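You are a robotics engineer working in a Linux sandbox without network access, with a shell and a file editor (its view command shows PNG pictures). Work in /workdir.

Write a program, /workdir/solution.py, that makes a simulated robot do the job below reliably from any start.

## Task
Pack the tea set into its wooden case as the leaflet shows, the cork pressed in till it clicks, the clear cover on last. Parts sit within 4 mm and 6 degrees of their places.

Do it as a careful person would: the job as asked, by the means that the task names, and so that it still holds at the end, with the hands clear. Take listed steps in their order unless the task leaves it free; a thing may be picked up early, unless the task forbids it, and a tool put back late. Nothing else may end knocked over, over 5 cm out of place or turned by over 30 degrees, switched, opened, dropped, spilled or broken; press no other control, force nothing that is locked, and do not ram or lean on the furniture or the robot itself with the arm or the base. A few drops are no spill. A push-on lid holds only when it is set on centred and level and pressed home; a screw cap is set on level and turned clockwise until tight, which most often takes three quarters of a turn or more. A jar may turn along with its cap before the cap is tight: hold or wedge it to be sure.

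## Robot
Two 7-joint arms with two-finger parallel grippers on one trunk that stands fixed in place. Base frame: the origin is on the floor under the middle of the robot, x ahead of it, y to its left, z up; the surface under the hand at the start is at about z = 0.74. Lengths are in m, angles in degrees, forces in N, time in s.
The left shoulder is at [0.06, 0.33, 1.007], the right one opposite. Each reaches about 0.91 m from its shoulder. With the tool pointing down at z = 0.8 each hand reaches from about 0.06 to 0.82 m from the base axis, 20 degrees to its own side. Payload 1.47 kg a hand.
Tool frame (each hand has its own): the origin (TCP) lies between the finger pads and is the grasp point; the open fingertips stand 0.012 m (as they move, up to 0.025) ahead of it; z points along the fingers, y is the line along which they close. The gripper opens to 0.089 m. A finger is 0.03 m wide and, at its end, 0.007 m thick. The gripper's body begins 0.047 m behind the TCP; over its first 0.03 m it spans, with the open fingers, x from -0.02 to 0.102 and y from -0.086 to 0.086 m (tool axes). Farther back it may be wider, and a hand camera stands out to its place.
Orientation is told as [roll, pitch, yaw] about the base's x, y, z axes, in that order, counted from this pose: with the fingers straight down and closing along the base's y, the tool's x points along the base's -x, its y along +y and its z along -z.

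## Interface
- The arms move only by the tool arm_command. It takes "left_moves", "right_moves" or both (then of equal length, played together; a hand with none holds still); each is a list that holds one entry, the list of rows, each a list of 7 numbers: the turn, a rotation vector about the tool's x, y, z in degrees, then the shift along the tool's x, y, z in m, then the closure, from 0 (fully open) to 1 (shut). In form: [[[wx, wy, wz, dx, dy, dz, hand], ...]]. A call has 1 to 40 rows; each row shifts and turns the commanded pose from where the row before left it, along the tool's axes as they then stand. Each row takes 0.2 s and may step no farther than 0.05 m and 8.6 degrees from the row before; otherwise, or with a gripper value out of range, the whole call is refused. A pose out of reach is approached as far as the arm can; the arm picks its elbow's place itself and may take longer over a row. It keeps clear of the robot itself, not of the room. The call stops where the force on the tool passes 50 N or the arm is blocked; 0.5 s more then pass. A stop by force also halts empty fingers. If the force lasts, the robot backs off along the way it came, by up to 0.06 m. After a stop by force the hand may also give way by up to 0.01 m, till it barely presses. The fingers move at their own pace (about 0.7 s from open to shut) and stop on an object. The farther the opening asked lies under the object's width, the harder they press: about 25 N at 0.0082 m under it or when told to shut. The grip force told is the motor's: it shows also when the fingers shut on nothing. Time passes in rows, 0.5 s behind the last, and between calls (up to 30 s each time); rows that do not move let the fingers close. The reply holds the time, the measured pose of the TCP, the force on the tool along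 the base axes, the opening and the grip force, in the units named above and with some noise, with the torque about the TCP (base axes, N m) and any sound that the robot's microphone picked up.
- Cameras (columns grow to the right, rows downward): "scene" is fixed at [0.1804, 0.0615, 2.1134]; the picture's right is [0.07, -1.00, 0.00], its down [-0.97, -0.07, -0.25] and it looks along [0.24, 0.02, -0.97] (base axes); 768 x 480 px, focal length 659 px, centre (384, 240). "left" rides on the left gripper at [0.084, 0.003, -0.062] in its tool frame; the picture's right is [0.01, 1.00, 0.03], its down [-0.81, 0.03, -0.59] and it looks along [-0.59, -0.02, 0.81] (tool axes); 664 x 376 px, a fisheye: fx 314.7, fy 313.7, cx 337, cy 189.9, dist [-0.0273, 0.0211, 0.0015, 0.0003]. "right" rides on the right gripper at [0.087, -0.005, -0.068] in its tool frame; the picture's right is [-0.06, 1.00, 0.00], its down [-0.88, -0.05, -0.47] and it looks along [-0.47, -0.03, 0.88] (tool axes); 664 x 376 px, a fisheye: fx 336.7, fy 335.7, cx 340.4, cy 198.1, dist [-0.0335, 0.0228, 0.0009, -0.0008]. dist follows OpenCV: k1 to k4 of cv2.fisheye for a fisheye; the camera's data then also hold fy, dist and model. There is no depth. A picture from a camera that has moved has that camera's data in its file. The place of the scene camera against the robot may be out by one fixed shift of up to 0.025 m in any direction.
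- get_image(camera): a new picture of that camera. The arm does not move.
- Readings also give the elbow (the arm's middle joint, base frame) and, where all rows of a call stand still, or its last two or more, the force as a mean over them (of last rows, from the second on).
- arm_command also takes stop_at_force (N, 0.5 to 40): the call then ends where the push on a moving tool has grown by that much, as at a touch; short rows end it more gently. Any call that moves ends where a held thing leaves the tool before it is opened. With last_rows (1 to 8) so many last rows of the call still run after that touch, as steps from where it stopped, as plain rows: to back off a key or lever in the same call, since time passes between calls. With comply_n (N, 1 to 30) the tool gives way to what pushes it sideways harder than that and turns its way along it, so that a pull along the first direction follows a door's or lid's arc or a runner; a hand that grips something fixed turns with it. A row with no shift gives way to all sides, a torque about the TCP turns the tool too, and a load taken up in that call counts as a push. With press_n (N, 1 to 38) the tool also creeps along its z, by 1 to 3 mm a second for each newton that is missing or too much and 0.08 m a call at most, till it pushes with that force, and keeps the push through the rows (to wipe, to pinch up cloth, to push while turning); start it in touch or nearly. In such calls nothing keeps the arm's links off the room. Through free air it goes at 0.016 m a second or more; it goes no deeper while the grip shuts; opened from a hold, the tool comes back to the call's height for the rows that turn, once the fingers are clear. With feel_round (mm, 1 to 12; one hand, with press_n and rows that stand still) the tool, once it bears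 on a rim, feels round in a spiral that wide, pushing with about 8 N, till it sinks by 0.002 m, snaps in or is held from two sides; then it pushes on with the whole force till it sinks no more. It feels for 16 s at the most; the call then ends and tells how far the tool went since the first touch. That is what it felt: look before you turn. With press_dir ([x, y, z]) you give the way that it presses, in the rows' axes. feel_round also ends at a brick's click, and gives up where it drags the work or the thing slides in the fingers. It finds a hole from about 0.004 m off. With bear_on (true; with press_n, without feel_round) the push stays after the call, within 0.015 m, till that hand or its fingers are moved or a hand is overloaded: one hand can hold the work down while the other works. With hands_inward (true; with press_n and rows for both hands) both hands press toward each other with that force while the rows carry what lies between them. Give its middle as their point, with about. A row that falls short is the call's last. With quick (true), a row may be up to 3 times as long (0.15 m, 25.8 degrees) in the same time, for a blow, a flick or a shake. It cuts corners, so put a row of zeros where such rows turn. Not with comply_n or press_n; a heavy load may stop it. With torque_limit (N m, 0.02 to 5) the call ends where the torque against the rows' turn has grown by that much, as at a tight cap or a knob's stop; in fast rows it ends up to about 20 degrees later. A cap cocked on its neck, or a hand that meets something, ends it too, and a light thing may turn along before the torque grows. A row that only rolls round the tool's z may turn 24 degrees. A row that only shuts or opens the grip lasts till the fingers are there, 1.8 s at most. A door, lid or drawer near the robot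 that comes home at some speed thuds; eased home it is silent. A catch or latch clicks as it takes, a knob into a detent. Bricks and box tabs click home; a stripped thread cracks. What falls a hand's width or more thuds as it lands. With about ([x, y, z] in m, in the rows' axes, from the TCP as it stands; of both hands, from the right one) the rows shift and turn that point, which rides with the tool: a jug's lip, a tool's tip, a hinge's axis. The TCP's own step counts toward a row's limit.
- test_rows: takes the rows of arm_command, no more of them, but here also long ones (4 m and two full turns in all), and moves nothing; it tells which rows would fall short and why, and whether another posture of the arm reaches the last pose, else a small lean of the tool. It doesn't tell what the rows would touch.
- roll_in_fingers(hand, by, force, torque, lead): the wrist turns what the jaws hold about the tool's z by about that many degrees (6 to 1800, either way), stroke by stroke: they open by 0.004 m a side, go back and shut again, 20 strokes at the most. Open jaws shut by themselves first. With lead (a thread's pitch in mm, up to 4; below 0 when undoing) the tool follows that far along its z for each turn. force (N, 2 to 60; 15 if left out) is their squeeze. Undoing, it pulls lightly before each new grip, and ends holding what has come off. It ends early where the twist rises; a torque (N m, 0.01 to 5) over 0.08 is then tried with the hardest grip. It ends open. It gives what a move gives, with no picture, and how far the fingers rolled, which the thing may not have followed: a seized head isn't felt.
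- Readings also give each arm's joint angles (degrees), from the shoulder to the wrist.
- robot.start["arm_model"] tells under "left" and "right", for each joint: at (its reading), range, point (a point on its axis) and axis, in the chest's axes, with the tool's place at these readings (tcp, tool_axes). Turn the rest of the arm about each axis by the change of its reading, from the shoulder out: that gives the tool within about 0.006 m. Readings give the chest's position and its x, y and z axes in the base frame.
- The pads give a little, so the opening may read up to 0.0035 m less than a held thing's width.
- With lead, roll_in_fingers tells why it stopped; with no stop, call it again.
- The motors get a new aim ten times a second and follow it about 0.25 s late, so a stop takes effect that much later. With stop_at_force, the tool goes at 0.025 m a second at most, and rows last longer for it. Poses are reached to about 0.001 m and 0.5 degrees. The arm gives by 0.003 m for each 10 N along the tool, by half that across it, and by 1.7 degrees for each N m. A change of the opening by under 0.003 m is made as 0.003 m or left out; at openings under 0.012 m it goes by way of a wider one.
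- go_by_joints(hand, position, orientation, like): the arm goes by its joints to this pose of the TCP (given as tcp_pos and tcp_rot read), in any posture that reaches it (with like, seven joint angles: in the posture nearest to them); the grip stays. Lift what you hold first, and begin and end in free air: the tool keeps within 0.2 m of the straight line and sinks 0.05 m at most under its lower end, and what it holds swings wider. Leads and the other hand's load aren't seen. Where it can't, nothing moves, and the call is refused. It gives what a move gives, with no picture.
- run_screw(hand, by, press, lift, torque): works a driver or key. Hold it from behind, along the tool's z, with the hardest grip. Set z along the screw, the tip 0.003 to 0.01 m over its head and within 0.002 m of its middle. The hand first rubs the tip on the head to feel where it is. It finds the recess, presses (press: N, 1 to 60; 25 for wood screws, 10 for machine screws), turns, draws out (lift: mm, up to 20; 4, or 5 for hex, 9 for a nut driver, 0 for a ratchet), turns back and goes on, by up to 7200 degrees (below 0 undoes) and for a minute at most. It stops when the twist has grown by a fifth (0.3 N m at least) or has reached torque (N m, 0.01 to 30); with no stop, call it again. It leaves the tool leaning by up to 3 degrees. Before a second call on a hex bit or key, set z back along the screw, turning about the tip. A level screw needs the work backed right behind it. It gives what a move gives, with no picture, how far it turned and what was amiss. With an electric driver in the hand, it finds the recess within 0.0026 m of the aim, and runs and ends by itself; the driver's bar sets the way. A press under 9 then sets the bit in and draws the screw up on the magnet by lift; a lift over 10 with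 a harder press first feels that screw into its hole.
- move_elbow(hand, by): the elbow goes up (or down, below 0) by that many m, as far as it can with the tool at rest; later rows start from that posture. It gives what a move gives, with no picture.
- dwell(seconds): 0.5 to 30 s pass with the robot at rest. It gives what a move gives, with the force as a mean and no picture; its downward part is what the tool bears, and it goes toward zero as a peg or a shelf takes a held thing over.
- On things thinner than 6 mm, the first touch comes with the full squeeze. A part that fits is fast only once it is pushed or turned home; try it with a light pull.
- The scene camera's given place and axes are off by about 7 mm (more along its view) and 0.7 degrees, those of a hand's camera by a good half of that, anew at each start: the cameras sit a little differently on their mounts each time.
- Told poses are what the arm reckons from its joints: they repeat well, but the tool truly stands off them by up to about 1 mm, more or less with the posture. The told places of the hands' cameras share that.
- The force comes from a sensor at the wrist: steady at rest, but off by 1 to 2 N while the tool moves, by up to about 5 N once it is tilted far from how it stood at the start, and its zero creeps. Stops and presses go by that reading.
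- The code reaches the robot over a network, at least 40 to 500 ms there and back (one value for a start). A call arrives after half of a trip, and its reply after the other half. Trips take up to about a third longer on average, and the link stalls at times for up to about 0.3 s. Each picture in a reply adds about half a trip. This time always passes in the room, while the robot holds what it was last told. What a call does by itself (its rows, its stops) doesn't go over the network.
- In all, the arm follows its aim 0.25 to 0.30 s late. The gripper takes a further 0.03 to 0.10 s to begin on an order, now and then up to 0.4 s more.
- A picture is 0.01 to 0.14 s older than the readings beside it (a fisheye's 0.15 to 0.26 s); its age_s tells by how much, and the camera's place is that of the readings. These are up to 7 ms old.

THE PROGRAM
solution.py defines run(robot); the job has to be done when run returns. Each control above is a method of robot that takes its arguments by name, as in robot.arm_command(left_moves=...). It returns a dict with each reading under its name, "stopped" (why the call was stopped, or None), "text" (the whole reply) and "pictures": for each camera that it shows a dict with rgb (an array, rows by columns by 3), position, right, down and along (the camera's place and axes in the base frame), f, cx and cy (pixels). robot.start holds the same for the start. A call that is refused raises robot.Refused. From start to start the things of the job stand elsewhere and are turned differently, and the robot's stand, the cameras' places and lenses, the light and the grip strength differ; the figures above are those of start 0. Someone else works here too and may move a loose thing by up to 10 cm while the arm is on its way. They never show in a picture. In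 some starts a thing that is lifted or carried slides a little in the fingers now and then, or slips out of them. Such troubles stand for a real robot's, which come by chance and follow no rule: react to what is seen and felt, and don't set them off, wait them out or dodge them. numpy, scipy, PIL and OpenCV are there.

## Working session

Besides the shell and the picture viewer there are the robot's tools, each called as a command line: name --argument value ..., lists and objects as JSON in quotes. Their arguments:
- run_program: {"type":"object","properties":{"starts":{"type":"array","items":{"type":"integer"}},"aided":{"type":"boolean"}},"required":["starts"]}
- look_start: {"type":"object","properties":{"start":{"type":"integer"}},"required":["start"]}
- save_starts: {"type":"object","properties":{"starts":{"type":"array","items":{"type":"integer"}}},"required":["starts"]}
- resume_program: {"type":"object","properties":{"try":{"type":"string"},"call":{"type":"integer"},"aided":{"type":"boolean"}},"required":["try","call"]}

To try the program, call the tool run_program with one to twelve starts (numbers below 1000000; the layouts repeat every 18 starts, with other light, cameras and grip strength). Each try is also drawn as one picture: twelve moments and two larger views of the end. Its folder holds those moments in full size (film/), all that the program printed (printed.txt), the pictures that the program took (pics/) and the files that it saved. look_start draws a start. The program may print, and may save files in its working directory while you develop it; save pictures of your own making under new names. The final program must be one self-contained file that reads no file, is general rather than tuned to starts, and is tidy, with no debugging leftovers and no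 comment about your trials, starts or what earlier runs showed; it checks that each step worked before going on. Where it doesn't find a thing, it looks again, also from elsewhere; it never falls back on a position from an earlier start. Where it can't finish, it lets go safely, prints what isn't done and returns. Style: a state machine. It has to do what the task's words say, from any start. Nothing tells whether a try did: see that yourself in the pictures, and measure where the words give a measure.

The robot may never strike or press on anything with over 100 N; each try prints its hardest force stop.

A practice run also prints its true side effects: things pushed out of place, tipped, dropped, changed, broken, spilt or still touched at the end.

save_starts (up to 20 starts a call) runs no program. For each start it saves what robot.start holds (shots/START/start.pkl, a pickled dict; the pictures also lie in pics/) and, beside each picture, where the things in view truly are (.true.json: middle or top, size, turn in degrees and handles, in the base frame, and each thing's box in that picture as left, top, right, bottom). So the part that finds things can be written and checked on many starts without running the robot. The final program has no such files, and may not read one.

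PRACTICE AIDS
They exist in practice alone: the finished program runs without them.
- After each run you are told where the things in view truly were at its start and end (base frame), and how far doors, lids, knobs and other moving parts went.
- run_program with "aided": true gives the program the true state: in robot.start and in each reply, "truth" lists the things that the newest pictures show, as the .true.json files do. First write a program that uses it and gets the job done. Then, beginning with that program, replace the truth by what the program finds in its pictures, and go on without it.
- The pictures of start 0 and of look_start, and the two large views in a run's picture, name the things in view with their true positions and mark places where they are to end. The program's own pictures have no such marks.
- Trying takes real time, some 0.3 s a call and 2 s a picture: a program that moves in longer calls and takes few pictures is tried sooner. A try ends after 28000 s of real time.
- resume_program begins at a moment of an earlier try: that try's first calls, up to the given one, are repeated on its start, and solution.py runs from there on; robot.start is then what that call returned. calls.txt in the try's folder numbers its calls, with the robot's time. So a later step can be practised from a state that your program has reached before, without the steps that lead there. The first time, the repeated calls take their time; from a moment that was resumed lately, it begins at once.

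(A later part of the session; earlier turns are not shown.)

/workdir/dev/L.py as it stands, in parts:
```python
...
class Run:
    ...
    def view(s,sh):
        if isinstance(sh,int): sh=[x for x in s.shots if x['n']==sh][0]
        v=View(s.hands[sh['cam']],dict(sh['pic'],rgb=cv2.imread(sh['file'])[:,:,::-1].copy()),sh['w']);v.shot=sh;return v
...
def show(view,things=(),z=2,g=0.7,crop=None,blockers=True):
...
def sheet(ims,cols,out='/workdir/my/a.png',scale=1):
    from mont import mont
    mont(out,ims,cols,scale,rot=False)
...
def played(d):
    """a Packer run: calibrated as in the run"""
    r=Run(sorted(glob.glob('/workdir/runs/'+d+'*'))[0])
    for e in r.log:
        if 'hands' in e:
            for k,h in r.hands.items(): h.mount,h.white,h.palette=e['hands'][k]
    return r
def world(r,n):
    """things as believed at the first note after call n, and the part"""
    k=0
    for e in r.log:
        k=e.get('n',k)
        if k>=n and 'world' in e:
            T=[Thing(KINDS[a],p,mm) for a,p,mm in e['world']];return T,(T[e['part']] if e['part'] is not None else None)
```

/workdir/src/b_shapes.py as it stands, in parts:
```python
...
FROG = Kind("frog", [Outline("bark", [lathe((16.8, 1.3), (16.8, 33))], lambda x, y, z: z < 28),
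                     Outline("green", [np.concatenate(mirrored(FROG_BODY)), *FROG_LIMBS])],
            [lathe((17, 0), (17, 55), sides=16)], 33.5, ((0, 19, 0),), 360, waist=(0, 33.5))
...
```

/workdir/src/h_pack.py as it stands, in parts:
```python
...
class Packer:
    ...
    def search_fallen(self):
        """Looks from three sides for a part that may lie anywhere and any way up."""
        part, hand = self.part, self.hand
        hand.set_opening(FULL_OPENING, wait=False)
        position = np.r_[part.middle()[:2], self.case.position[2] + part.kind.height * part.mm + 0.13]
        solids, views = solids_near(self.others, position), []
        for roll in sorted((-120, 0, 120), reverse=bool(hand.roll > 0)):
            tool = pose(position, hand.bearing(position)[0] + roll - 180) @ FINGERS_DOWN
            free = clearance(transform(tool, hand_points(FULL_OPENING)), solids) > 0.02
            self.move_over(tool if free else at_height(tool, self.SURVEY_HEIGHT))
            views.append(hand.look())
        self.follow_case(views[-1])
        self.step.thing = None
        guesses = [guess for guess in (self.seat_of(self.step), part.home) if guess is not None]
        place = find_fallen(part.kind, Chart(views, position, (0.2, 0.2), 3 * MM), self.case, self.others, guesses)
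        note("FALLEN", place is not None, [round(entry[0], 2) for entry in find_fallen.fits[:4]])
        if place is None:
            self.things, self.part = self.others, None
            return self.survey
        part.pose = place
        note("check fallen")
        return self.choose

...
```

run_program --starts '[28,33]' --aided true

```text
start 28: the program ran to its end; ended at 523 s after 227 calls; force stops 0; side effects: none; picture: runs/021_start28/film.png
truly, at the start (base frame, m): long divider middle [0.735, 0.355, 0.769], turned -73.0 degrees; short divider middle [0.642, 0.327, 0.769], turned -73.0 degrees; short divider middle [0.688, 0.341, 0.769], turned 107.0 degrees; small blue cup middle [0.329, -0.233, 0.77], turned -35.0 degrees; small blue cup middle [0.502, 0.318, 0.77], turned 68.0 degrees; small blue cup middle [0.553, 0.488, 0.77], turned 174.0 degrees; white brewing mug middle [0.458, 0.382, 0.772], turned 128.0 degrees; steel infuser middle [0.706, -0.01, 0.769], turned 160.0 degrees; white mug lid middle [0.45, 0.25, 0.764], turned -109.0 degrees; small red caddy middle [0.38, 0.025, 0.775], turned 130.0 degrees; tea frog middle [0.407, 0.121, 0.777], turned -56.0 degrees; clear cover middle [0.538, -0.238, 0.809], turned 83.0 degrees; cork stopper middle [0.386, -0.115, 0.759], turned -155.0 degrees; tea set case middle [0.562, 0.097, 0.764], turned -107.0 degrees; divider rest middle [0.688, 0.341, 0.755], turned -73.0 degrees; leaflet middle [0.877, 0.001, 0.88], turned -100.0 degrees
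truly, at the end (base frame, m): long divider middle [0.561, 0.096, 0.772], turned 74.0 degrees; short divider middle [0.551, 0.061, 0.772], turned -16.0 degrees; short divider middle [0.571, 0.131, 0.772], turned 164.0 degrees; small blue cup middle [0.329, -0.233, 0.77], turned -35.0 degrees; small blue cup middle [0.503, 0.314, 0.77], turned 64.0 degrees; small blue cup middle [0.553, 0.488, 0.77], turned 174.0 degrees; white brewing mug middle [0.452, 0.371, 0.772], turned 121.0 degrees; steel infuser middle [0.706, -0.01, 0.769], turned 160.0 degrees; white mug lid middle [0.45, 0.25, 0.764], turned -109.0 degrees; small red caddy middle [0.38, 0.025, 0.775], turned 130.0 degrees; tea frog middle [0.407, 0.121, 0.777], turned -56.0 degrees; clear cover middle [0.538, -0.238, 0.809], turned 83.0 degrees; cork stopper middle [0.386, -0.115, 0.759], turned -155.0 degrees; green mailer left inner wall middle [0.348, -0.513, 0.749], turned to -0.0 degrees (shut 90.0, open 0.0); green mailer left wall top middle [0.34, -0.548, 0.749], turned to -0.0 degrees (shut 90.0, open 0.0); green mailer left outer wall middle [0.332, -0.584, 0.749], turned to -0.0 degrees (shut 90.0, open 0.0)
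truly, parts that move: green mailer left inner wall turns from 90 (shut) to 0 (open) degrees: -0 at the start, -0 to -0 on the way, -0 at the end; green mailer left wall top turns from 90 (shut) to 0 (open) degrees: -0 at the start, -0 to -0 on the way, -0 at the end; green mailer left outer wall turns from 90 (shut) to 0 (open) degrees: -0 at the start, -0 to -0 on the way, -0 at the end
Setback in _drop_carry: test drop.
Setback in pick: the part slipped out of the fingers.
Setback in _drop_carry: test drop.
Setback in _drop_carry: test drop.
The tea set is packed.

start 33: the program ran to its end; ended at 493 s after 223 calls; force stops 0; side effects: none; picture: runs/021_start33/film.png
truly, at the start (base frame, m): long divider middle [0.645, 0.354, 0.762], turned -65.0 degrees; short divider middle [0.573, 0.327, 0.762], turned -62.0 degrees; short divider middle [0.613, 0.348, 0.762], turned 118.0 degrees; small blue cup middle [0.606, 0.514, 0.763], turned 46.0 degrees; small blue cup middle [0.504, 0.421, 0.763], turned 70.0 degrees; small blue cup middle [0.521, -0.042, 0.763], turned -61.0 degrees; white brewing mug middle [0.347, 0.476, 0.765], turned -10.0 degrees; steel infuser middle [0.287, -0.221, 0.762], turned 75.0 degrees; white mug lid middle [0.646, 0.078, 0.758], turned 90.0 degrees; small red caddy middle [0.382, 0.351, 0.767], turned 61.0 degrees; tea frog middle [0.324, -0.067, 0.77], turned 39.0 degrees; clear cover middle [0.484, -0.272, 0.799], turned -34.0 degrees; cork stopper middle [0.433, -0.067, 0.753], turned -130.0 degrees; tea set case middle [0.504, 0.142, 0.758], turned -93.0 degrees
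truly, at the end (base frame, m): long divider middle [0.505, 0.142, 0.765], turned 87.0 degrees; short divider middle [0.503, 0.108, 0.765], turned -4.0 degrees; short divider middle [0.507, 0.176, 0.765], turned 177.0 degrees; small blue cup middle [0.606, 0.514, 0.763], turned 46.0 degrees; small blue cup middle [0.504, 0.421, 0.763], turned 70.0 degrees; small blue cup middle [0.521, -0.042, 0.763], turned -61.0 degrees; white brewing mug middle [0.347, 0.476, 0.765], turned -10.0 degrees; steel infuser middle [0.287, -0.221, 0.762], turned 75.0 degrees; white mug lid middle [0.646, 0.078, 0.758], turned 90.0 degrees; small red caddy middle [0.534, 0.072, 0.776], turned 11.0 degrees; tea frog middle [0.324, -0.067, 0.77], turned 39.0 degrees; clear cover middle [0.484, -0.272, 0.799], turned -34.0 degrees; cork stopper middle [0.433, -0.067, 0.753], turned -130.0 degrees; green mailer left inner wall middle [0.382, -0.498, 0.744], turned to -0.0 degrees (shut 90.0, open 0.0); green mailer left wall top middle [0.38, -0.534, 0.744], turned to -0.0 degrees (shut 90.0, open 0.0); green mailer left front ear middle [0.295, -0.581, 0.744], turned to -0.0 degrees (shut 90.0, open 0.0)
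truly, parts that move: green mailer left inner wall turns from 90 (shut) to 0 (open) degrees: -0 at the start, -0 to -0 on the way, -0 at the end; green mailer left wall top turns from 90 (shut) to 0 (open) degrees: -0 at the start, -0 to -0 on the way, -0 at the end; green mailer left front ear turns from 90 (shut) to 0 (open) degrees: -0 at the start, -0 to -0 on the way, -0 at the end
Setback in _drop_carry: test drop.
Setback in _drop_carry: test drop.
Setback in _drop_carry: test drop.
The tea set is packed.
```

```bash
cd /workdir/dev; python3 lg.py 021 "^[A-Z]|fallen|offer|handover|grip|plan" | cut -c1-110
```

```text
== 021_start28
46 plan long divider 2.9  
56 grip 5.2 [0.3 -0.5 0 ]  
61 DROP long divider (45, 0, 0.06) long divider 
61 TROUBLE _drop_carry test drop long divider 
63 state search_fallen long divider  
69 FALLEN True [np.float64(0.91), np.float64(0.9), np.float64(0.86), np.float64(0.86)] long divider 
69 check fallen  ERR 0.1 -0.1 1.5 -0.1 23.1 23.0
69 plan long divider 1.4  
76 grip 5.2 [0.2 0 0.1]  
77 STOP 5 (left hand): the held thing left the tool; the commanded pose is now the pick  
77 TROUBLE pick the part slipped out of the fingers long divider 
79 state search_fallen long divider  
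85 FALLEN True [np.float64(0.9), np.float64(0.9), np.float64(0.88), np.float64(0.88)] long divider 
85 check fallen  ERR -0.0 -0.5 1.3 -0.0 9.0 9.0
85 plan long divider 3.0  
92 grip 5.2 [0.2 -0.1 -0.2]  
112 plan short divider 2.8  
120 grip 4.8 [0.3 -0.6 -0.1]  
127 DROP short divider (-45, 0, 0.06) short divider 
127 TROUBLE _drop_carry test drop short divider 
129 state search_fallen short divider  
135 FALLEN True [np.float64(0.89), np.float64(0.89), np.float64(0.85), np.float64(0.85)] short divider 
135 check fallen  ERR 0.0 -0.7 0.8 -32.7 107.8 107.0
135 plan short divider inf  
135 state choose_handover short divider  
143 grip 28.1 [-0.1 -0.6 0.6]  
144 state offer short divider  
149 grip 5.2 [0.2 -0.9 -0.1]  
170 plan short divider 3.0  
179 grip 5.2 [0.4 -0.1 -0.2]  
182 DROP short divider 0.01 short divider 
182 TROUBLE _drop_carry test drop short divider 
184 state search_fallen short divider  
190 FALLEN True [np.float64(0.88), np.float64(0.88), np.float64(0.86), np.float64(0.86)] short divider 
190 check fallen  ERR 0.8 -0.2 1.5 -2.8 50.5 51.0
190 plan short divider inf  
190 state choose_handover short divider  
198 grip 28.1 [0.1 -0.5 -0.2]  
199 state offer short divider  
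204 grip 4.8 [0.3 -0.4 0.1]  
== 021_start33
46 plan long divider 2.1  
56 grip 5.3 [0 0.2 0.3]  
59 DROP long divider 0.01 long divider 
59 TROUBLE _drop_carry test drop long divider 
61 state search_fallen long divider  
67 FALLEN True [np.float64(0.8), np.float64(0.74), np.float64(0.73), np.float64(0.72)] long divider 
67 check fallen  ERR 0.8 -0.1 2.5 -9.1 103.4 91.0
67 plan long divider inf  
67 state choose_handover long divider  
75 grip 28.3 [0 0.2 0 ]  
76 state offer long divider  
82 grip 5.3 [-1.3 0.8 1.9]  
103 plan short divider 2.5  
111 grip 5.3 [0 -0.1 -0.3]  
112 DROP case belief short divider 
122 CASE SEARCH 0.9658119658119658 short divider 
139 plan short divider 2.6  
147 grip 4.7 [0.1 0.2 0.5]  
150 DROP short divider -1 short divider 
150 TROUBLE _drop_carry test drop short divider 
152 state search_fallen short divider  
158 FALLEN True [np.float64(0.87), np.float64(0.85), np.float64(0.77), np.float64(0.77)] short divider 
158 check fallen  ERR -0.8 0.9 0.8 -0.4 0.0 0.0
158 plan short divider 1.3  
165 grip 4.7 [0.2 0.3 -0.1]  
183 plan caddy 1.3  
191 grip 48.5 [0 0.2 0.4]  
196 DROP caddy (0, -50, 0.05) caddy 
196 TROUBLE _drop_carry test drop caddy 
198 state search_fallen caddy  
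204 FALLEN True [np.float64(0.82), np.float64(0.8), np.float64(0.3), np.float64(0.28)] caddy 
204 check fallen  ERR 0.1 0.2 1.3 0.0 0.0 0.0
204 plan caddy 1.3  
211 grip 48.2 [0.1 0.2 -0.1]  
```

View /workdir/runs/021_start28/film.png

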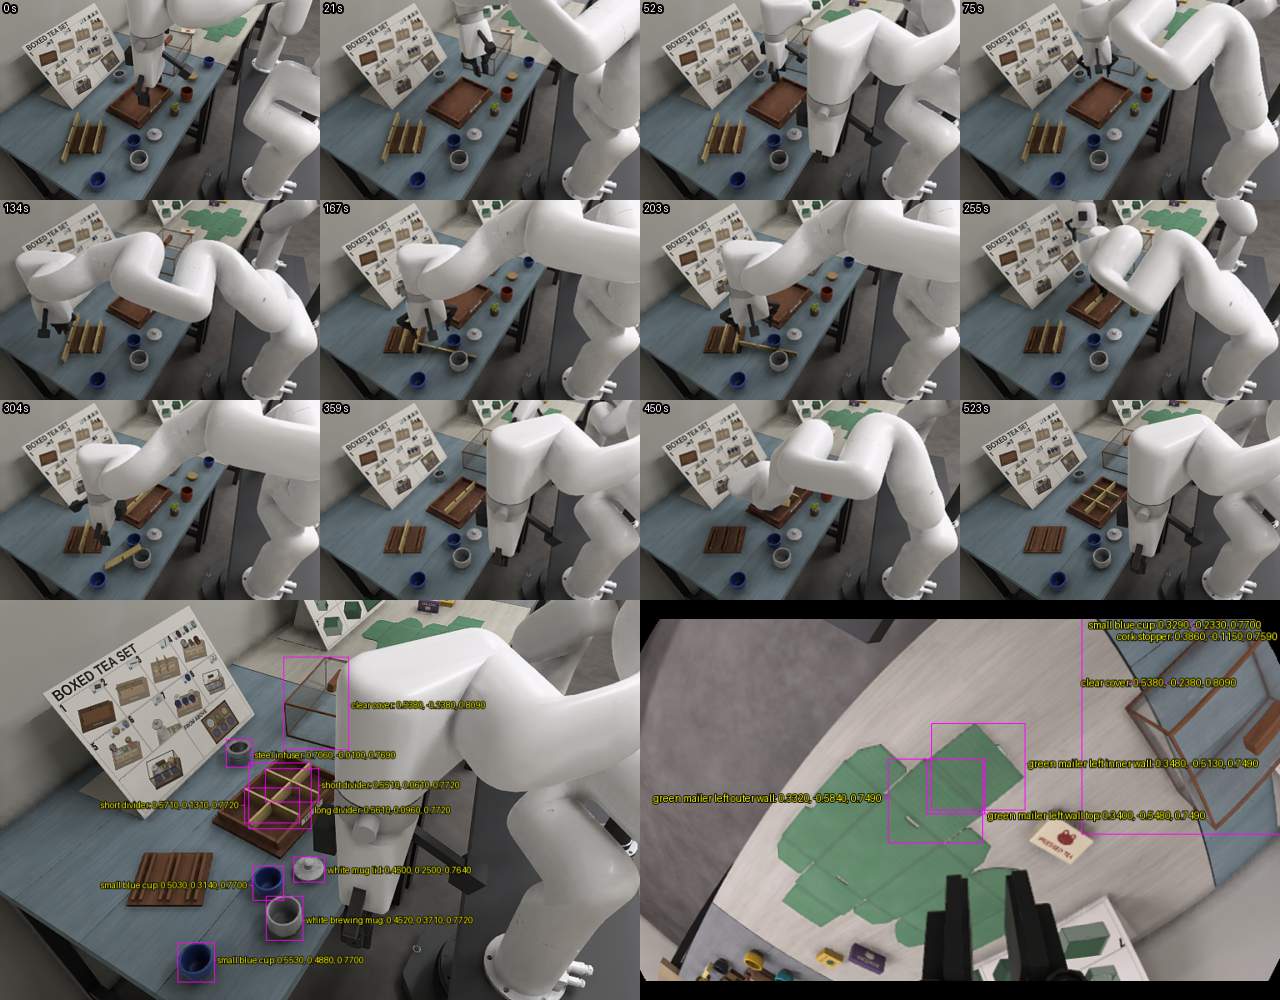

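```bash
cd /workdir/dev; sed -i 's/\[round(entry\[0\], 2) for entry in find_fallen.fits\[:4\]\]/round(find_fallen.fits[0][0], 2)/' ../src/h_pack.py; cat > xp.py <<'EOF'
_PLANS = {34: {3: (0, -68, 0.06), 4: (0, -65, 0.06), 5: -1, 6: 0.06, 9: (0, -68, 0.06), 12: 0.03},
          36: {4: -1, 5: (0, -68, 0.07), 7: (0, -68, 0.06), 8: -1, 9: 0.03, 12: 0.06},
          40: {3: 0.01, 6: -1, 7: -1, 8: (0, -50, 0.05), 10: 0.01, 11: -1, 12: 0.01},
          38: {4: 0.03, 12: 0.045}}
EOF
sh mk.sh dev/xk.py dev/x4.py dev/xp.py
```

```text
1952 solution.py
```

run_program --starts '[34,36,40,38]' --aided true

```text
start 34: the program ran to its end; ended at 1125 s after 604 calls; force stops 0; side effects: none; picture: runs/022_start34/film.png
truly, at the start (base frame, m): long divider middle [0.461, 0.53, 0.764], turned -41.0 degrees; short divider middle [0.414, 0.489, 0.764], turned 129.0 degrees; short divider middle [0.447, 0.516, 0.764], turned 129.0 degrees; small blue cup middle [0.408, 0.655, 0.765], turned 165.0 degrees; small blue cup middle [0.29, 0.285, 0.765], turned -97.0 degrees; small blue cup middle [0.317, 0.565, 0.765], turned -93.0 degrees; white brewing mug middle [0.332, 0.154, 0.767], turned -67.0 degrees; steel infuser middle [0.439, -0.121, 0.764], turned -120.0 degrees; white mug lid middle [0.372, 0.074, 0.759], turned 110.0 degrees; small red caddy middle [0.602, 0.056, 0.768], turned -110.0 degrees; tea frog middle [0.278, 0.451, 0.77], turned -74.0 degrees; clear cover middle [0.613, -0.126, 0.798], turned 167.0 degrees; cork stopper middle [0.419, -0.05, 0.755], turned -73.0 degrees; divider rest middle [0.447, 0.516, 0.751], turned -51.0 degrees; tea set case middle [0.49, 0.247, 0.759], turned -136.0 degrees; leaflet middle [0.744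, 0.306, 0.877], turned -78.0 degrees
truly, at the end (base frame, m): long divider middle [0.487, 0.248, 0.767], turned -136.0 degrees; short divider middle [0.465, 0.227, 0.767], turned 134.0 degrees; short divider middle [0.51, 0.271, 0.767], turned 134.0 degrees; small blue cup middle [0.509, 0.319, 0.773], turned 115.0 degrees; small blue cup middle [0.466, 0.271, 0.773], turned -100.0 degrees; small blue cup middle [0.42, 0.227, 0.773], turned -154.0 degrees; white brewing mug middle [0.556, 0.271, 0.775], turned -45.0 degrees; steel infuser middle [0.554, 0.27, 0.787], turned -76.0 degrees; white mug lid middle [0.555, 0.27, 0.815], turned 139.0 degrees; small red caddy middle [0.463, 0.182, 0.777], turned -153.0 degrees; tea frog middle [0.51, 0.226, 0.779], turned -136.0 degrees; clear cover middle [0.644, -0.149, 0.798], turned 169.0 degrees; cork stopper middle [0.463, 0.182, 0.804], turned -149.0 degrees; divider rest middle [0.447, 0.516, 0.751], turned -51.0 degrees; green mailer left front ear middle [0.466, -0.497, 0.746], turned to -0.0 degrees (shut 90.0, open 0.0); green mailer front wall middle [0.487, -0.602, 0.746], turned to 0.0 degrees (shut 90.0, open 0.0)
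truly, parts that move: green mailer left front ear turns from 90 (shut) to 0 (open) degrees: -0 at the start, -0 to -0 on the way, -0 at the end; green mailer front wall turns from 90 (shut) to 0 (open) degrees: 0 at the start, 0 to 0 on the way, 0 at the end; green mailer left inner wall turns from 90 (shut) to 0 (open) degrees: -0 at the start, -0 to -0 on the way, -0 at the end; green mailer left wall top turns from 90 (shut) to 0 (open) degrees: -0 at the start, -0 to -0 on the way, -0 at the end
Setback in _drop_carry: test drop.
Setback in _drop_carry: test drop.
Setback in _drop_carry: test drop.
Setback in _drop_carry: test drop.
Setback in _drop_carry: the left arm met something on its way.
Setback in locate: the cover is not where it was.
Setback in _drop_carry: test drop.
Setback in back_off: the cover does not go in.
Setback in aim: the left arm does not reach.
Setback in aim: the left arm does not reach.
Setback in aim: the left arm does not reach.
Setback in aim: the left arm does not reach.
Setback in aim: the left arm does not reach.
Setback in aim: the left arm does not reach.
Setback in aim: the left arm does not reach.
Setback in aim: the left arm does not reach.
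Setback in aim: the left arm does not reach.
Not done: cover.

start 36: the program ran to its end; ended at 876 s after 435 calls; force stops 0; side effects: none; picture: runs/022_start36/film.png
truly, at the start (base frame, m): long divider middle [0.718, 0.432, 0.759], turned -82.0 degrees; short divider middle [0.622, 0.404, 0.759], turned 97.0 degrees; short divider middle [0.645, 0.423, 0.759], turned 99.0 degrees; small blue cup middle [0.642, 0.305, 0.76], turned 48.0 degrees; small blue cup middle [0.4, -0.094, 0.76], turned -153.0 degrees; small blue cup middle [0.475, -0.173, 0.76], turned 92.0 degrees; white brewing mug middle [0.425, -0.216, 0.762], turned 172.0 degrees; steel infuser middle [0.526, 0.401, 0.759], turned -149.0 degrees; white mug lid middle [0.549, 0.307, 0.755], turned 66.0 degrees; small red caddy middle [0.436, 0.13, 0.764], turned -102.0 degrees; tea frog middle [0.431, 0.023, 0.766], turned -156.0 degrees; clear cover middle [0.63, -0.137, 0.794], turned -81.0 degrees; cork stopper middle [0.478, 0.288, 0.751], turned 72.0 degrees; tea set case middle [0.607, 0.131, 0.755], turned -97.0 degrees; divider rest middle [0.664, 0.41, 0.747], turned -83.0 degrees
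truly, at the end (base frame, m): long divider middle [0.612, 0.13, 0.762], turned -95.0 degrees; short divider middle [0.61, 0.098, 0.762], turned 175.0 degrees; short divider middle [0.615, 0.162, 0.762], turned -5.0 degrees; small blue cup middle [0.587, 0.127, 0.769], turned -10.0 degrees; small blue cup middle [0.368, -0.165, 0.76], turned -151.0 degrees; small blue cup middle [0.475, -0.173, 0.76], turned 92.0 degrees; white brewing mug middle [0.649, 0.191, 0.771], turned -65.0 degrees; steel infuser middle [0.65, 0.191, 0.783], turned -170.0 degrees; white mug lid middle [0.649, 0.191, 0.81], turned 60.0 degrees; small red caddy middle [0.635, 0.064, 0.773], turned -92.0 degrees; tea frog middle [0.642, 0.127, 0.775], turned -96.0 degrees; clear cover middle [0.63, -0.137, 0.794], turned -81.0 degrees; cork stopper middle [0.635, 0.064, 0.799], turned 52.0 degrees; green mailer left front ear middle [0.357, -0.582, 0.742], turned to -0.0 degrees (shut 90.0, open 0.0); green mailer left inner wall middle [0.448, -0.503, 0.742], turned to -0.0 degrees (shut 90.0, open 0.0); green mailer left wall top middle [0.445, -0.539, 0.742], turned to -0.0 degrees (shut 90.0, open 0.0)
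truly, parts that move: green mailer left front ear turns from 90 (shut) to 0 (open) degrees: -0 at the start, -0 to -0 on the way, -0 at the end; green mailer left inner wall turns from 90 (shut) to 0 (open) degrees: -0 at the start, -0 to -0 on the way, -0 at the end; green mailer left wall top turns from 90 (shut) to 0 (open) degrees: -0 at the start, -0 to -0 on the way, -0 at the end; green mailer left outer wall turns from 90 (shut) to 0 (open) degrees: -0 at the start, -0 to -0 on the way, -0 at the end
Setback in _drop_carry: test drop.
Setback in _drop_carry: test drop.
Setback in _drop_carry: the left arm does not reach.
Setback in _drop_carry: test drop.
Setback in locate: the cup is not where it was.
Setback in _drop_carry: test drop.
Setback in choose_handover: no hand gets hold of the fallen cup.
Setback in choose_handover: no hand gets hold of the fallen cup.
Setback in choose_handover: no hand gets hold of the fallen cup.
Setback in choose_handover: no hand gets hold of the fallen cup.
Not done: cup, cup, cup, cover.

start 40: the program ran to its end; ended at 410 s after 184 calls; force stops 0; side effects: none; picture: runs/022_start40/film.png
truly, at the start (base frame, m): long divider middle [0.408, 0.534, 0.766], turned -62.0 degrees; short divider middle [0.344, 0.496, 0.766], turned 119.0 degrees; short divider middle [0.385, 0.519, 0.766], turned 119.0 degrees; small blue cup middle [0.573, 0.091, 0.767], turned 82.0 degrees; small blue cup middle [0.408, 0.086, 0.767], turned 124.0 degrees; small blue cup middle [0.266, 0.64, 0.767], turned 55.0 degrees; white brewing mug middle [0.495, 0.041, 0.77], turned -60.0 degrees; steel infuser middle [0.263, 0.459, 0.766], turned 142.0 degrees; white mug lid middle [0.321, 0.012, 0.762],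 turned -35.0 degrees; small red caddy middle [0.346, 0.179, 0.772], turned 27.0 degrees; tea frog middle [0.313, 0.347, 0.774], turned -109.0 degrees; clear cover middle [0.634, -0.128, 0.804], turned 11.0 degrees; cork stopper middle [0.611, 0.334, 0.757], turned 60.0 degrees; divider rest middle [0.385, 0.519, 0.753], turned -61.0 degrees; tea set case middle [0.473, 0.282, 0.762], turned -74.0 degrees
truly, at the end (base frame, m): long divider middle [0.472, 0.283, 0.77], turned -74.0 degrees; short divider middle [0.482, 0.249, 0.77], turned 16.0 degrees; short divider middle [0.462, 0.316, 0.77], turned 16.0 degrees; small blue cup middle [0.573, 0.091, 0.767], turned 82.0 degrees; small blue cup middle [0.408, 0.086, 0.767], turned 124.0 degrees; small blue cup middle [0.266, 0.64, 0.767], turned 55.0 degrees; white brewing mug middle [0.495, 0.041, 0.77], turned -60.0 degrees; steel infuser middle [0.263, 0.459, 0.766], turned 142.0 degrees; white mug lid middle [0.321, 0.012, 0.762], turned -35.0 degrees; small red caddy middle [0.525, 0.227, 0.787], turned 45.0 degrees; tea frog middle [0.313, 0.347, 0.774], turned -109.0 degrees; clear cover middle [0.634, -0.128, 0.804], turned 11.0 degrees; cork stopper middle [0.611, 0.334, 0.757], turned 60.0 degrees; divider rest middle [0.385, 0.519, 0.753], turned -61.0 degrees; green mailer left front ear middle [0.435, -0.483, 0.747], turned to -0.0 degrees (shut 90.0, open 0.0); green mailer front wall middle [0.453, -0.589, 0.747], turned to 0.0 degrees (shut 90.0, open 0.0)
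truly, parts that move: green mailer left front ear turns from 90 (shut) to 0 (open) degrees: -0 at the start, -0 to -0 on the way, -0 at the end; green mailer front wall turns from 90 (shut) to 0 (open) degrees: 0 at the start, 0 to 0 on the way, 0 at the end; green mailer left inner wall turns from 90 (shut) to 0 (open) degrees: -0 at the start, -0 to -0 on the way, -0 at the end; green mailer left wall top turns from 90 (shut) to 0 (open) degrees: -0 at the start, -0 to -0 on the way, -0 at the end
Setback in _drop_carry: test drop.
Setback in choose_handover: no hand gets hold of the fallen caddy.
Setback in choose_handover: no hand gets hold of the fallen caddy.
Setback in choose_handover: no hand gets hold of the fallen caddy.
Setback in choose_handover: no hand gets hold of the fallen caddy.
Setback in choose_handover: no hand gets hold of the fallen caddy.
Not done: caddy, frog, mug, cork, infuser, lid, cup, cup, cup, cover.

start 38: the program ran to its end; ended at 530 s after 302 calls; force stops 0; side effects: none; picture: runs/022_start38/film.png
truly, at the start (base frame, m): long divider middle [0.49, 0.572, 0.754], turned -60.0 degrees; short divider middle [0.436, 0.538, 0.754], turned -61.0 degrees; short divider middle [0.473, 0.558, 0.754], turned 119.0 degrees; small blue cup middle [0.452, 0.412, 0.754], turned -131.0 degrees; small blue cup middle [0.297, 0.283, 0.754], turned 105.0 degrees; small blue cup middle [0.365, 0.027, 0.754], turned -161.0 degrees; white brewing mug middle [0.306, 0.423, 0.756], turned 23.0 degrees; steel infuser middle [0.387, -0.148, 0.754], turned -170.0 degrees; white mug lid middle [0.411, -0.059, 0.749], turned -41.0 degrees; small red caddy middle [0.343, 0.59, 0.758], turned -49.0 degrees; tea frog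 middle [0.33, 0.156, 0.76], turned -20.0 degrees; clear cover middle [0.582, -0.132, 0.787], turned 89.0 degrees; cork stopper middle [0.659, 0.2, 0.745], turned 120.0 degrees; tea set case middle [0.483, 0.238, 0.749], turned -52.0 degrees
truly, at the end (base frame, m): long divider middle [0.482, 0.236, 0.756], turned -53.0 degrees; short divider middle [0.501, 0.211, 0.756], turned -143.0 degrees; short divider middle [0.463, 0.26, 0.756], turned 37.0 degrees; small blue cup middle [0.452, 0.412, 0.754], turned -131.0 degrees; small blue cup middle [0.297, 0.283, 0.754], turned 105.0 degrees; small blue cup middle [0.365, 0.027, 0.754], turned -161.0 degrees; white brewing mug middle [0.306, 0.423, 0.756], turned 23.0 degrees; steel infuser middle [0.387, -0.148, 0.754], turned -170.0 degrees; white mug lid middle [0.411, -0.059, 0.749], turned -41.0 degrees; small red caddy middle [0.545, 0.205, 0.767], turned -102.0 degrees; tea frog middle [0.51, 0.247, 0.759], turned -57.0 degrees; clear cover middle [0.582, -0.132, 0.787], turned 89.0 degrees; cork stopper middle [0.659, 0.2, 0.745], turned 120.0 degrees; green mailer left front ear middle [0.398, -0.512, 0.737], turned to -0.0 degrees (shut 90.0, open 0.0); green mailer left wall top middle [0.475, -0.452, 0.737], turned to -0.0 degrees (shut 90.0, open 0.0); green mailer left inner wall middle [0.471, -0.416, 0.737], turned to -0.0 degrees (shut 90.0, open 0.0)
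truly, parts that move: green mailer left front ear turns from 90 (shut) to 0 (open) degrees: -0 at the start, -0 to -0 on the way, -0 at the end; green mailer left wall top turns from 90 (shut) to 0 (open) degrees: -0 at the start, -0 to -0 on the way, -0 at the end; green mailer left inner wall turns from 90 (shut) to 0 (open) degrees: -0 at the start, -0 to -0 on the way, -0 at the end; green mailer left outer wall turns from 90 (shut) to 0 (open) degrees: -0 at the start, -0 to -0 on the way, -0 at the end
Setback in _drop_carry: test drop.
Not done: frog, mug, cork, infuser, lid, cup, cup, cup, cover.
```

```bash
cd /workdir/dev; python3 lg.py 022 "^(DROP|FALL|LOST|STOP|BLOCK|MISF|SEARCH)|check fallen|state offer" | cut -c1-100 | awk 'NR<=95'
```

```text
== 022_start34
69 BLOCKED 16.9 long divider 
109 BLOCKED 16.7 short divider 
165 DROP caddy (0, -68, 0.06) caddy 
173 FALLEN True 0.81 caddy 
173 check fallen  ERR 0.0 -0.4 0.8 0.0 0.0 0.0
204 DROP frog (0, -65, 0.06) frog 
212 FALLEN True 0.65 frog 
212 check fallen  ERR -0.3 -0.3 1.2 -1.0 0.0 0.0
240 DROP mug -1 mug 
248 FALLEN True 0.84 mug 
248 check fallen  ERR 0.6 -0.1 0.0 0.0 0.0 0.0
276 DROP cork 0.06 cork 
284 FALLEN True 0.81 cork 
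284 check fallen  ERR 0.1 -0.3 0.8 0.0 177.3 180.0
293 state offer cork  
372 STOP 21 (left hand): the arm was blocked (hand on something outside); the comman _drop_carry  
443 LOST 0.12 27 2.4 cover 
451 SEARCH 1 cover 
461 DROP cover 0.03 cover 
469 FALLEN True 0.79 cover 
469 check fallen  ERR -0.5 0.1 -0.2 -0.4 26.8 27.0
528 BLOCKED 20.9 cover 
533 BLOCKED 20.5 cover 
538 BLOCKED 21.4 cover 
543 BLOCKED 21.3 cover 
548 BLOCKED 20.7 cover 
553 BLOCKED 21.2 cover 
558 BLOCKED 20.7 cover 
563 BLOCKED 21.1 cover 
== 022_start36
155 DROP frog -1 frog 
163 FALLEN True 0.57 frog 
163 check fallen  ERR -0.1 0.0 0.7 0.3 0.0 0.0
193 DROP mug (0, -68, 0.07) mug 
201 FALLEN False 0.19 mug 
331 DROP lid -1 lid 
339 FALLEN True 0.75 lid 
339 check fallen  ERR 0.3 0.2 1.8 0.0 0.0 0.0
362 LOST 0.02 2 4.5 cup 
370 SEARCH 1 cup 
380 DROP cup 0.03 cup 
388 FALLEN True 0.66 cup 
388 check fallen  ERR -0.4 0.1 2.0 0.0 79.6 79.0
399 FALLEN True 0.65 cup 
399 check fallen  ERR -0.6 0.2 2.0 0.0 79.2 79.0
410 FALLEN True 0.63 cup 
410 check fallen  ERR -0.5 0.2 2.2 0.0 79.2 79.0
421 FALLEN True 0.62 cup 
421 check fallen  ERR -0.4 -0.0 1.8 0.0 79.1 79.0
432 FALLEN True 0.64 cup 
432 check fallen  ERR -0.4 0.1 1.7 0.0 79.4 79.0
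== 022_start38
95 BLOCKED 16.8 short divider 
166 DROP frog 0.03 frog 
174 FALLEN False 0.28 frog 
== 022_start40
135 DROP caddy 0.01 caddy 
143 FALLEN True 0.6 caddy 
143 check fallen  ERR -0.2 -1.1 1.1 0.0 60.7 60.0
151 FALLEN True 0.68 caddy 
151 check fallen  ERR -0.2 -1.1 1.0 0.0 60.8 60.0
159 FALLEN True 0.7 caddy 
159 check fallen  ERR -0.2 -1.2 1.1 0.0 60.5 60.0
167 FALLEN True 0.7 caddy 
167 check fallen  ERR -0.3 -1.1 0.7 0.0 60.9 60.0
175 FALLEN True 0.68 caddy 
175 check fallen  ERR -0.3 -1.1 1.1 0.0 60.9 60.0
183 FALLEN True 0.69 caddy 
183 check fallen  ERR -0.2 -1.1 0.9 0.0 60.7 60.0
```

```bash
cd /workdir/dev; python3 lg.py 022_start34 "plan|grip|held|target|check|lower True|locate |stopover" 469 534 | grep -v "state " | cut -c1-130; python3 lg.py 022_start34 "held|hook|lower" 58 76 | grep -v "state " | cut -c1-130; cat > t23.py <<'EOF'
from L import *
ims=[]
for run,n in (('022_start34',529),('022_start38',174),('022_start36',388),('022_start40',143)):
    r=played(run);sh=[s for s in r.shots if s['n']<=n+1][-1];v=r.view(sh);T,p=world(r,sh['n'])
    ims.append(cv2.resize(show(v,[p] if p and p.kind is not FROG else []),(664,376),interpolation=cv2.INTER_AREA))
sheet(ims,2)
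EOF
python3 t23.py
```

```text
== 022_start34
469 target case [-0.5 -0.2 0 0 0 0 ] 0.91 127  ERR -0.5 0.4 0.8 0.2 0.0 0.0
469 check fallen  ERR -0.5 0.1 -0.2 -0.4 26.8 27.0
469 plan cover 2.2  
473 locate 0.96 296 1.1  ERR 0.1 0.3 0.5 -0.4 27.3 27.0
475 locate 0.94 259 0.8  ERR -0.6 0.4 0.9 -0.4 27.3 27.0
478 grip 15.9 [-0.2 0.4 0.1]  
481 held [-0.6 -0.1 0.2 0 -0.2 0 ] 0.97 210  ERR -0.2 -0.8 0.3 0.4 0.3 0.0
484 lower True [1.2 0.1 -0.5 0 0 0 ] [-0.5 0.3 -2.1]  
487 check [-1.6 -0.5 0.3 0 0 0 ] 0.96 285  ERR -0.4 -0.9 0.7 0.4 0.0 0.0
492 target case [0.2 -0.2 -0.1 0 0 0 ] 0.98 182  ERR -0.3 0.2 0.8 0.2 0.0 0.0
492 plan cup 4.2  
494 locate 0.98 80 0.5  ERR 0.4 -0.1 -0.3 0.0 0.0 0.0
496 locate 0.95 105 0.3  ERR 0.1 0.1 -0.3 0.0 0.0 0.0
499 grip 50.2 [0.1 0.5 -0.7]  
502 target case [0.3 -0.5 0.1 0 0 0 ] 1.0 171  ERR -0.0 -0.3 0.8 0.2 0.0 0.0
502 held [0.1 0 -0.7 0 0.1 0 ] 0.9 90  ERR -0.1 0.3 -0.5 0.0 0.2 1.0
504 target case [-0.2 0.4 0.3 0 0 0.1] 0.94 153  ERR -0.2 0.1 0.8 0.3 0.0 0.0
504 held [0.1 -0.1 -0.1 0 0.2 0 ] 0.75 76  ERR 0.1 -0.2 -0.3 0.0 0.3 1.0
508 lower True [0.5 0.2 -0.9 0 0.3 -0.3] [0 0.5 -0.4]  
511 target case [0 -0.3 0.1 0 0 -0.1] 0.98 242  ERR -0.2 -0.2 0.8 0.2 0.0 0.0
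511 check [0.4 -0.7 0.3 0 0 0 ] 0.95 80  ERR 0.3 -0.7 -0.3 0.0 0.0 0.0
515 target case [-0.7 0.4 0 0 0 0 ] 0.97 183  ERR -0.9 0.3 0.8 0.2 0.0 0.0
515 plan cover 9.0  
517 locate 0.97 270 1.4  ERR 1.0 -1.1 0.7 0.3 0.0 0.0
519 locate 0.97 210 1.3  ERR -0.2 -0.7 0.7 0.4 0.0 0.0
522 grip 16.4 [0.7 -0.3 1.8]  
525 target case [6.8 -0.3 0 0 0 0 ] 0.77 137  ERR 5.9 -0.1 0.8 0.2 0.0 0.0
525 held [-0.8 -0.4 -1.1 0.2 0.2 -0.1] 0.94 151  ERR 0.4 0.1 0.3 0.3 0.2 0.0
528 lower True [3.9 0.6 -20.5 -0.2 0.2 -0.2] [0.4 0.5 -2.4]  
530 target case [-0.5 0 0 0 0 0 ] 0.79 139  ERR 5.5 -0.1 0.8 0.2 0.0 0.0
530 held [1.1 0.2 0.1 -0.1 0.2 0 ] 0.93 149  ERR -0.8 0.1 0.3 0.3 0.4 0.0
533 lower True [3.3 0.9 -20.2 0 0.2 0.3] [0.1 0.2 -3.2]  
== 022_start34
58 held [1. 0 -0.4 0 -0.2 0 ] 0.93 88  ERR 0.3 -0.2 0.4 0.1 0.5 0.0
58 held [0 0.1 0 0 0 0 ] 0.93 88  ERR 0.3 -0.3 0.4 0.1 0.5 0.0
61 held [0.3 0 0.4 0 0.1 0 ] 0.96 88  ERR 0.1 0.1 -0.1 -0.4 0.1 0.0
61 held [0 0 0 0 0 -0.] 0.96 88  ERR 0.1 0.1 -0.1 -0.4 0.1 0.0
62 hook False [-0.3 -0.5 0.7 -0.1 0 0.1] [-0.3 -0.5] [0.2 0 -0.2]  
63 hook False [-0.1 -0.4 -0.1 -0.1 0 0.1] [-0.3 -0.5] [0.1 0 -0.1]  
64 hook False [-0.9 -0.2 1.1 -0.1 0 0.1] [0 -0.2] [-0.1 0.1 -0.1]  
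65 hook True [0.4 -0.5 -2.1 0.1 -1.1 0 ] [-0.6 -0.5] [-0.4 -0.2 -0.2]  
66 hook False [0.2 0.5 -0.4 -0.1 0 -0.1] [0.4 0.9] [0.1 -0.3 -0.5]  
67 hook True [0.1 0.6 -2.9 -0.3 -0.7 -0.1] [0.7 1.1] [-0.4 -0.2 0.2]  
68 hook False [0.7 0.6 0.1 0.1 0.5 0 ] [0.5 0.6] [0.3 0.3 -0.6]  
69 hook True [0.8 -0.3 -2.5 0.3 -0.7 0.1] [-0.5 -0.7] [-0.4 -0.1 0.8]  
72 held [-0.4 0 0.1 0 -0.7 0 ] 0.95 91  ERR 0.2 0.4 0.2 0.3 1.1 1.0
72 held [0 0.1 0 0 0 0 ] 0.95 91  ERR 0.2 0.3 0.1 0.4 1.1 1.0
75 held [0.4 0 -0.3 0 0.1 0 ] 0.91 84  ERR 0.4 0.3 0.7 -0.2 0.5 1.0
75 held [0 0 0 0 0 -0.] 0.91 84  ERR 0.4 0.2 0.7 -0.2 0.5 1.0
76 hook False [-0.1 -0.1 0.2 0 0.4 0.1] [0 -0.2] [0 0 -0.2]  
```

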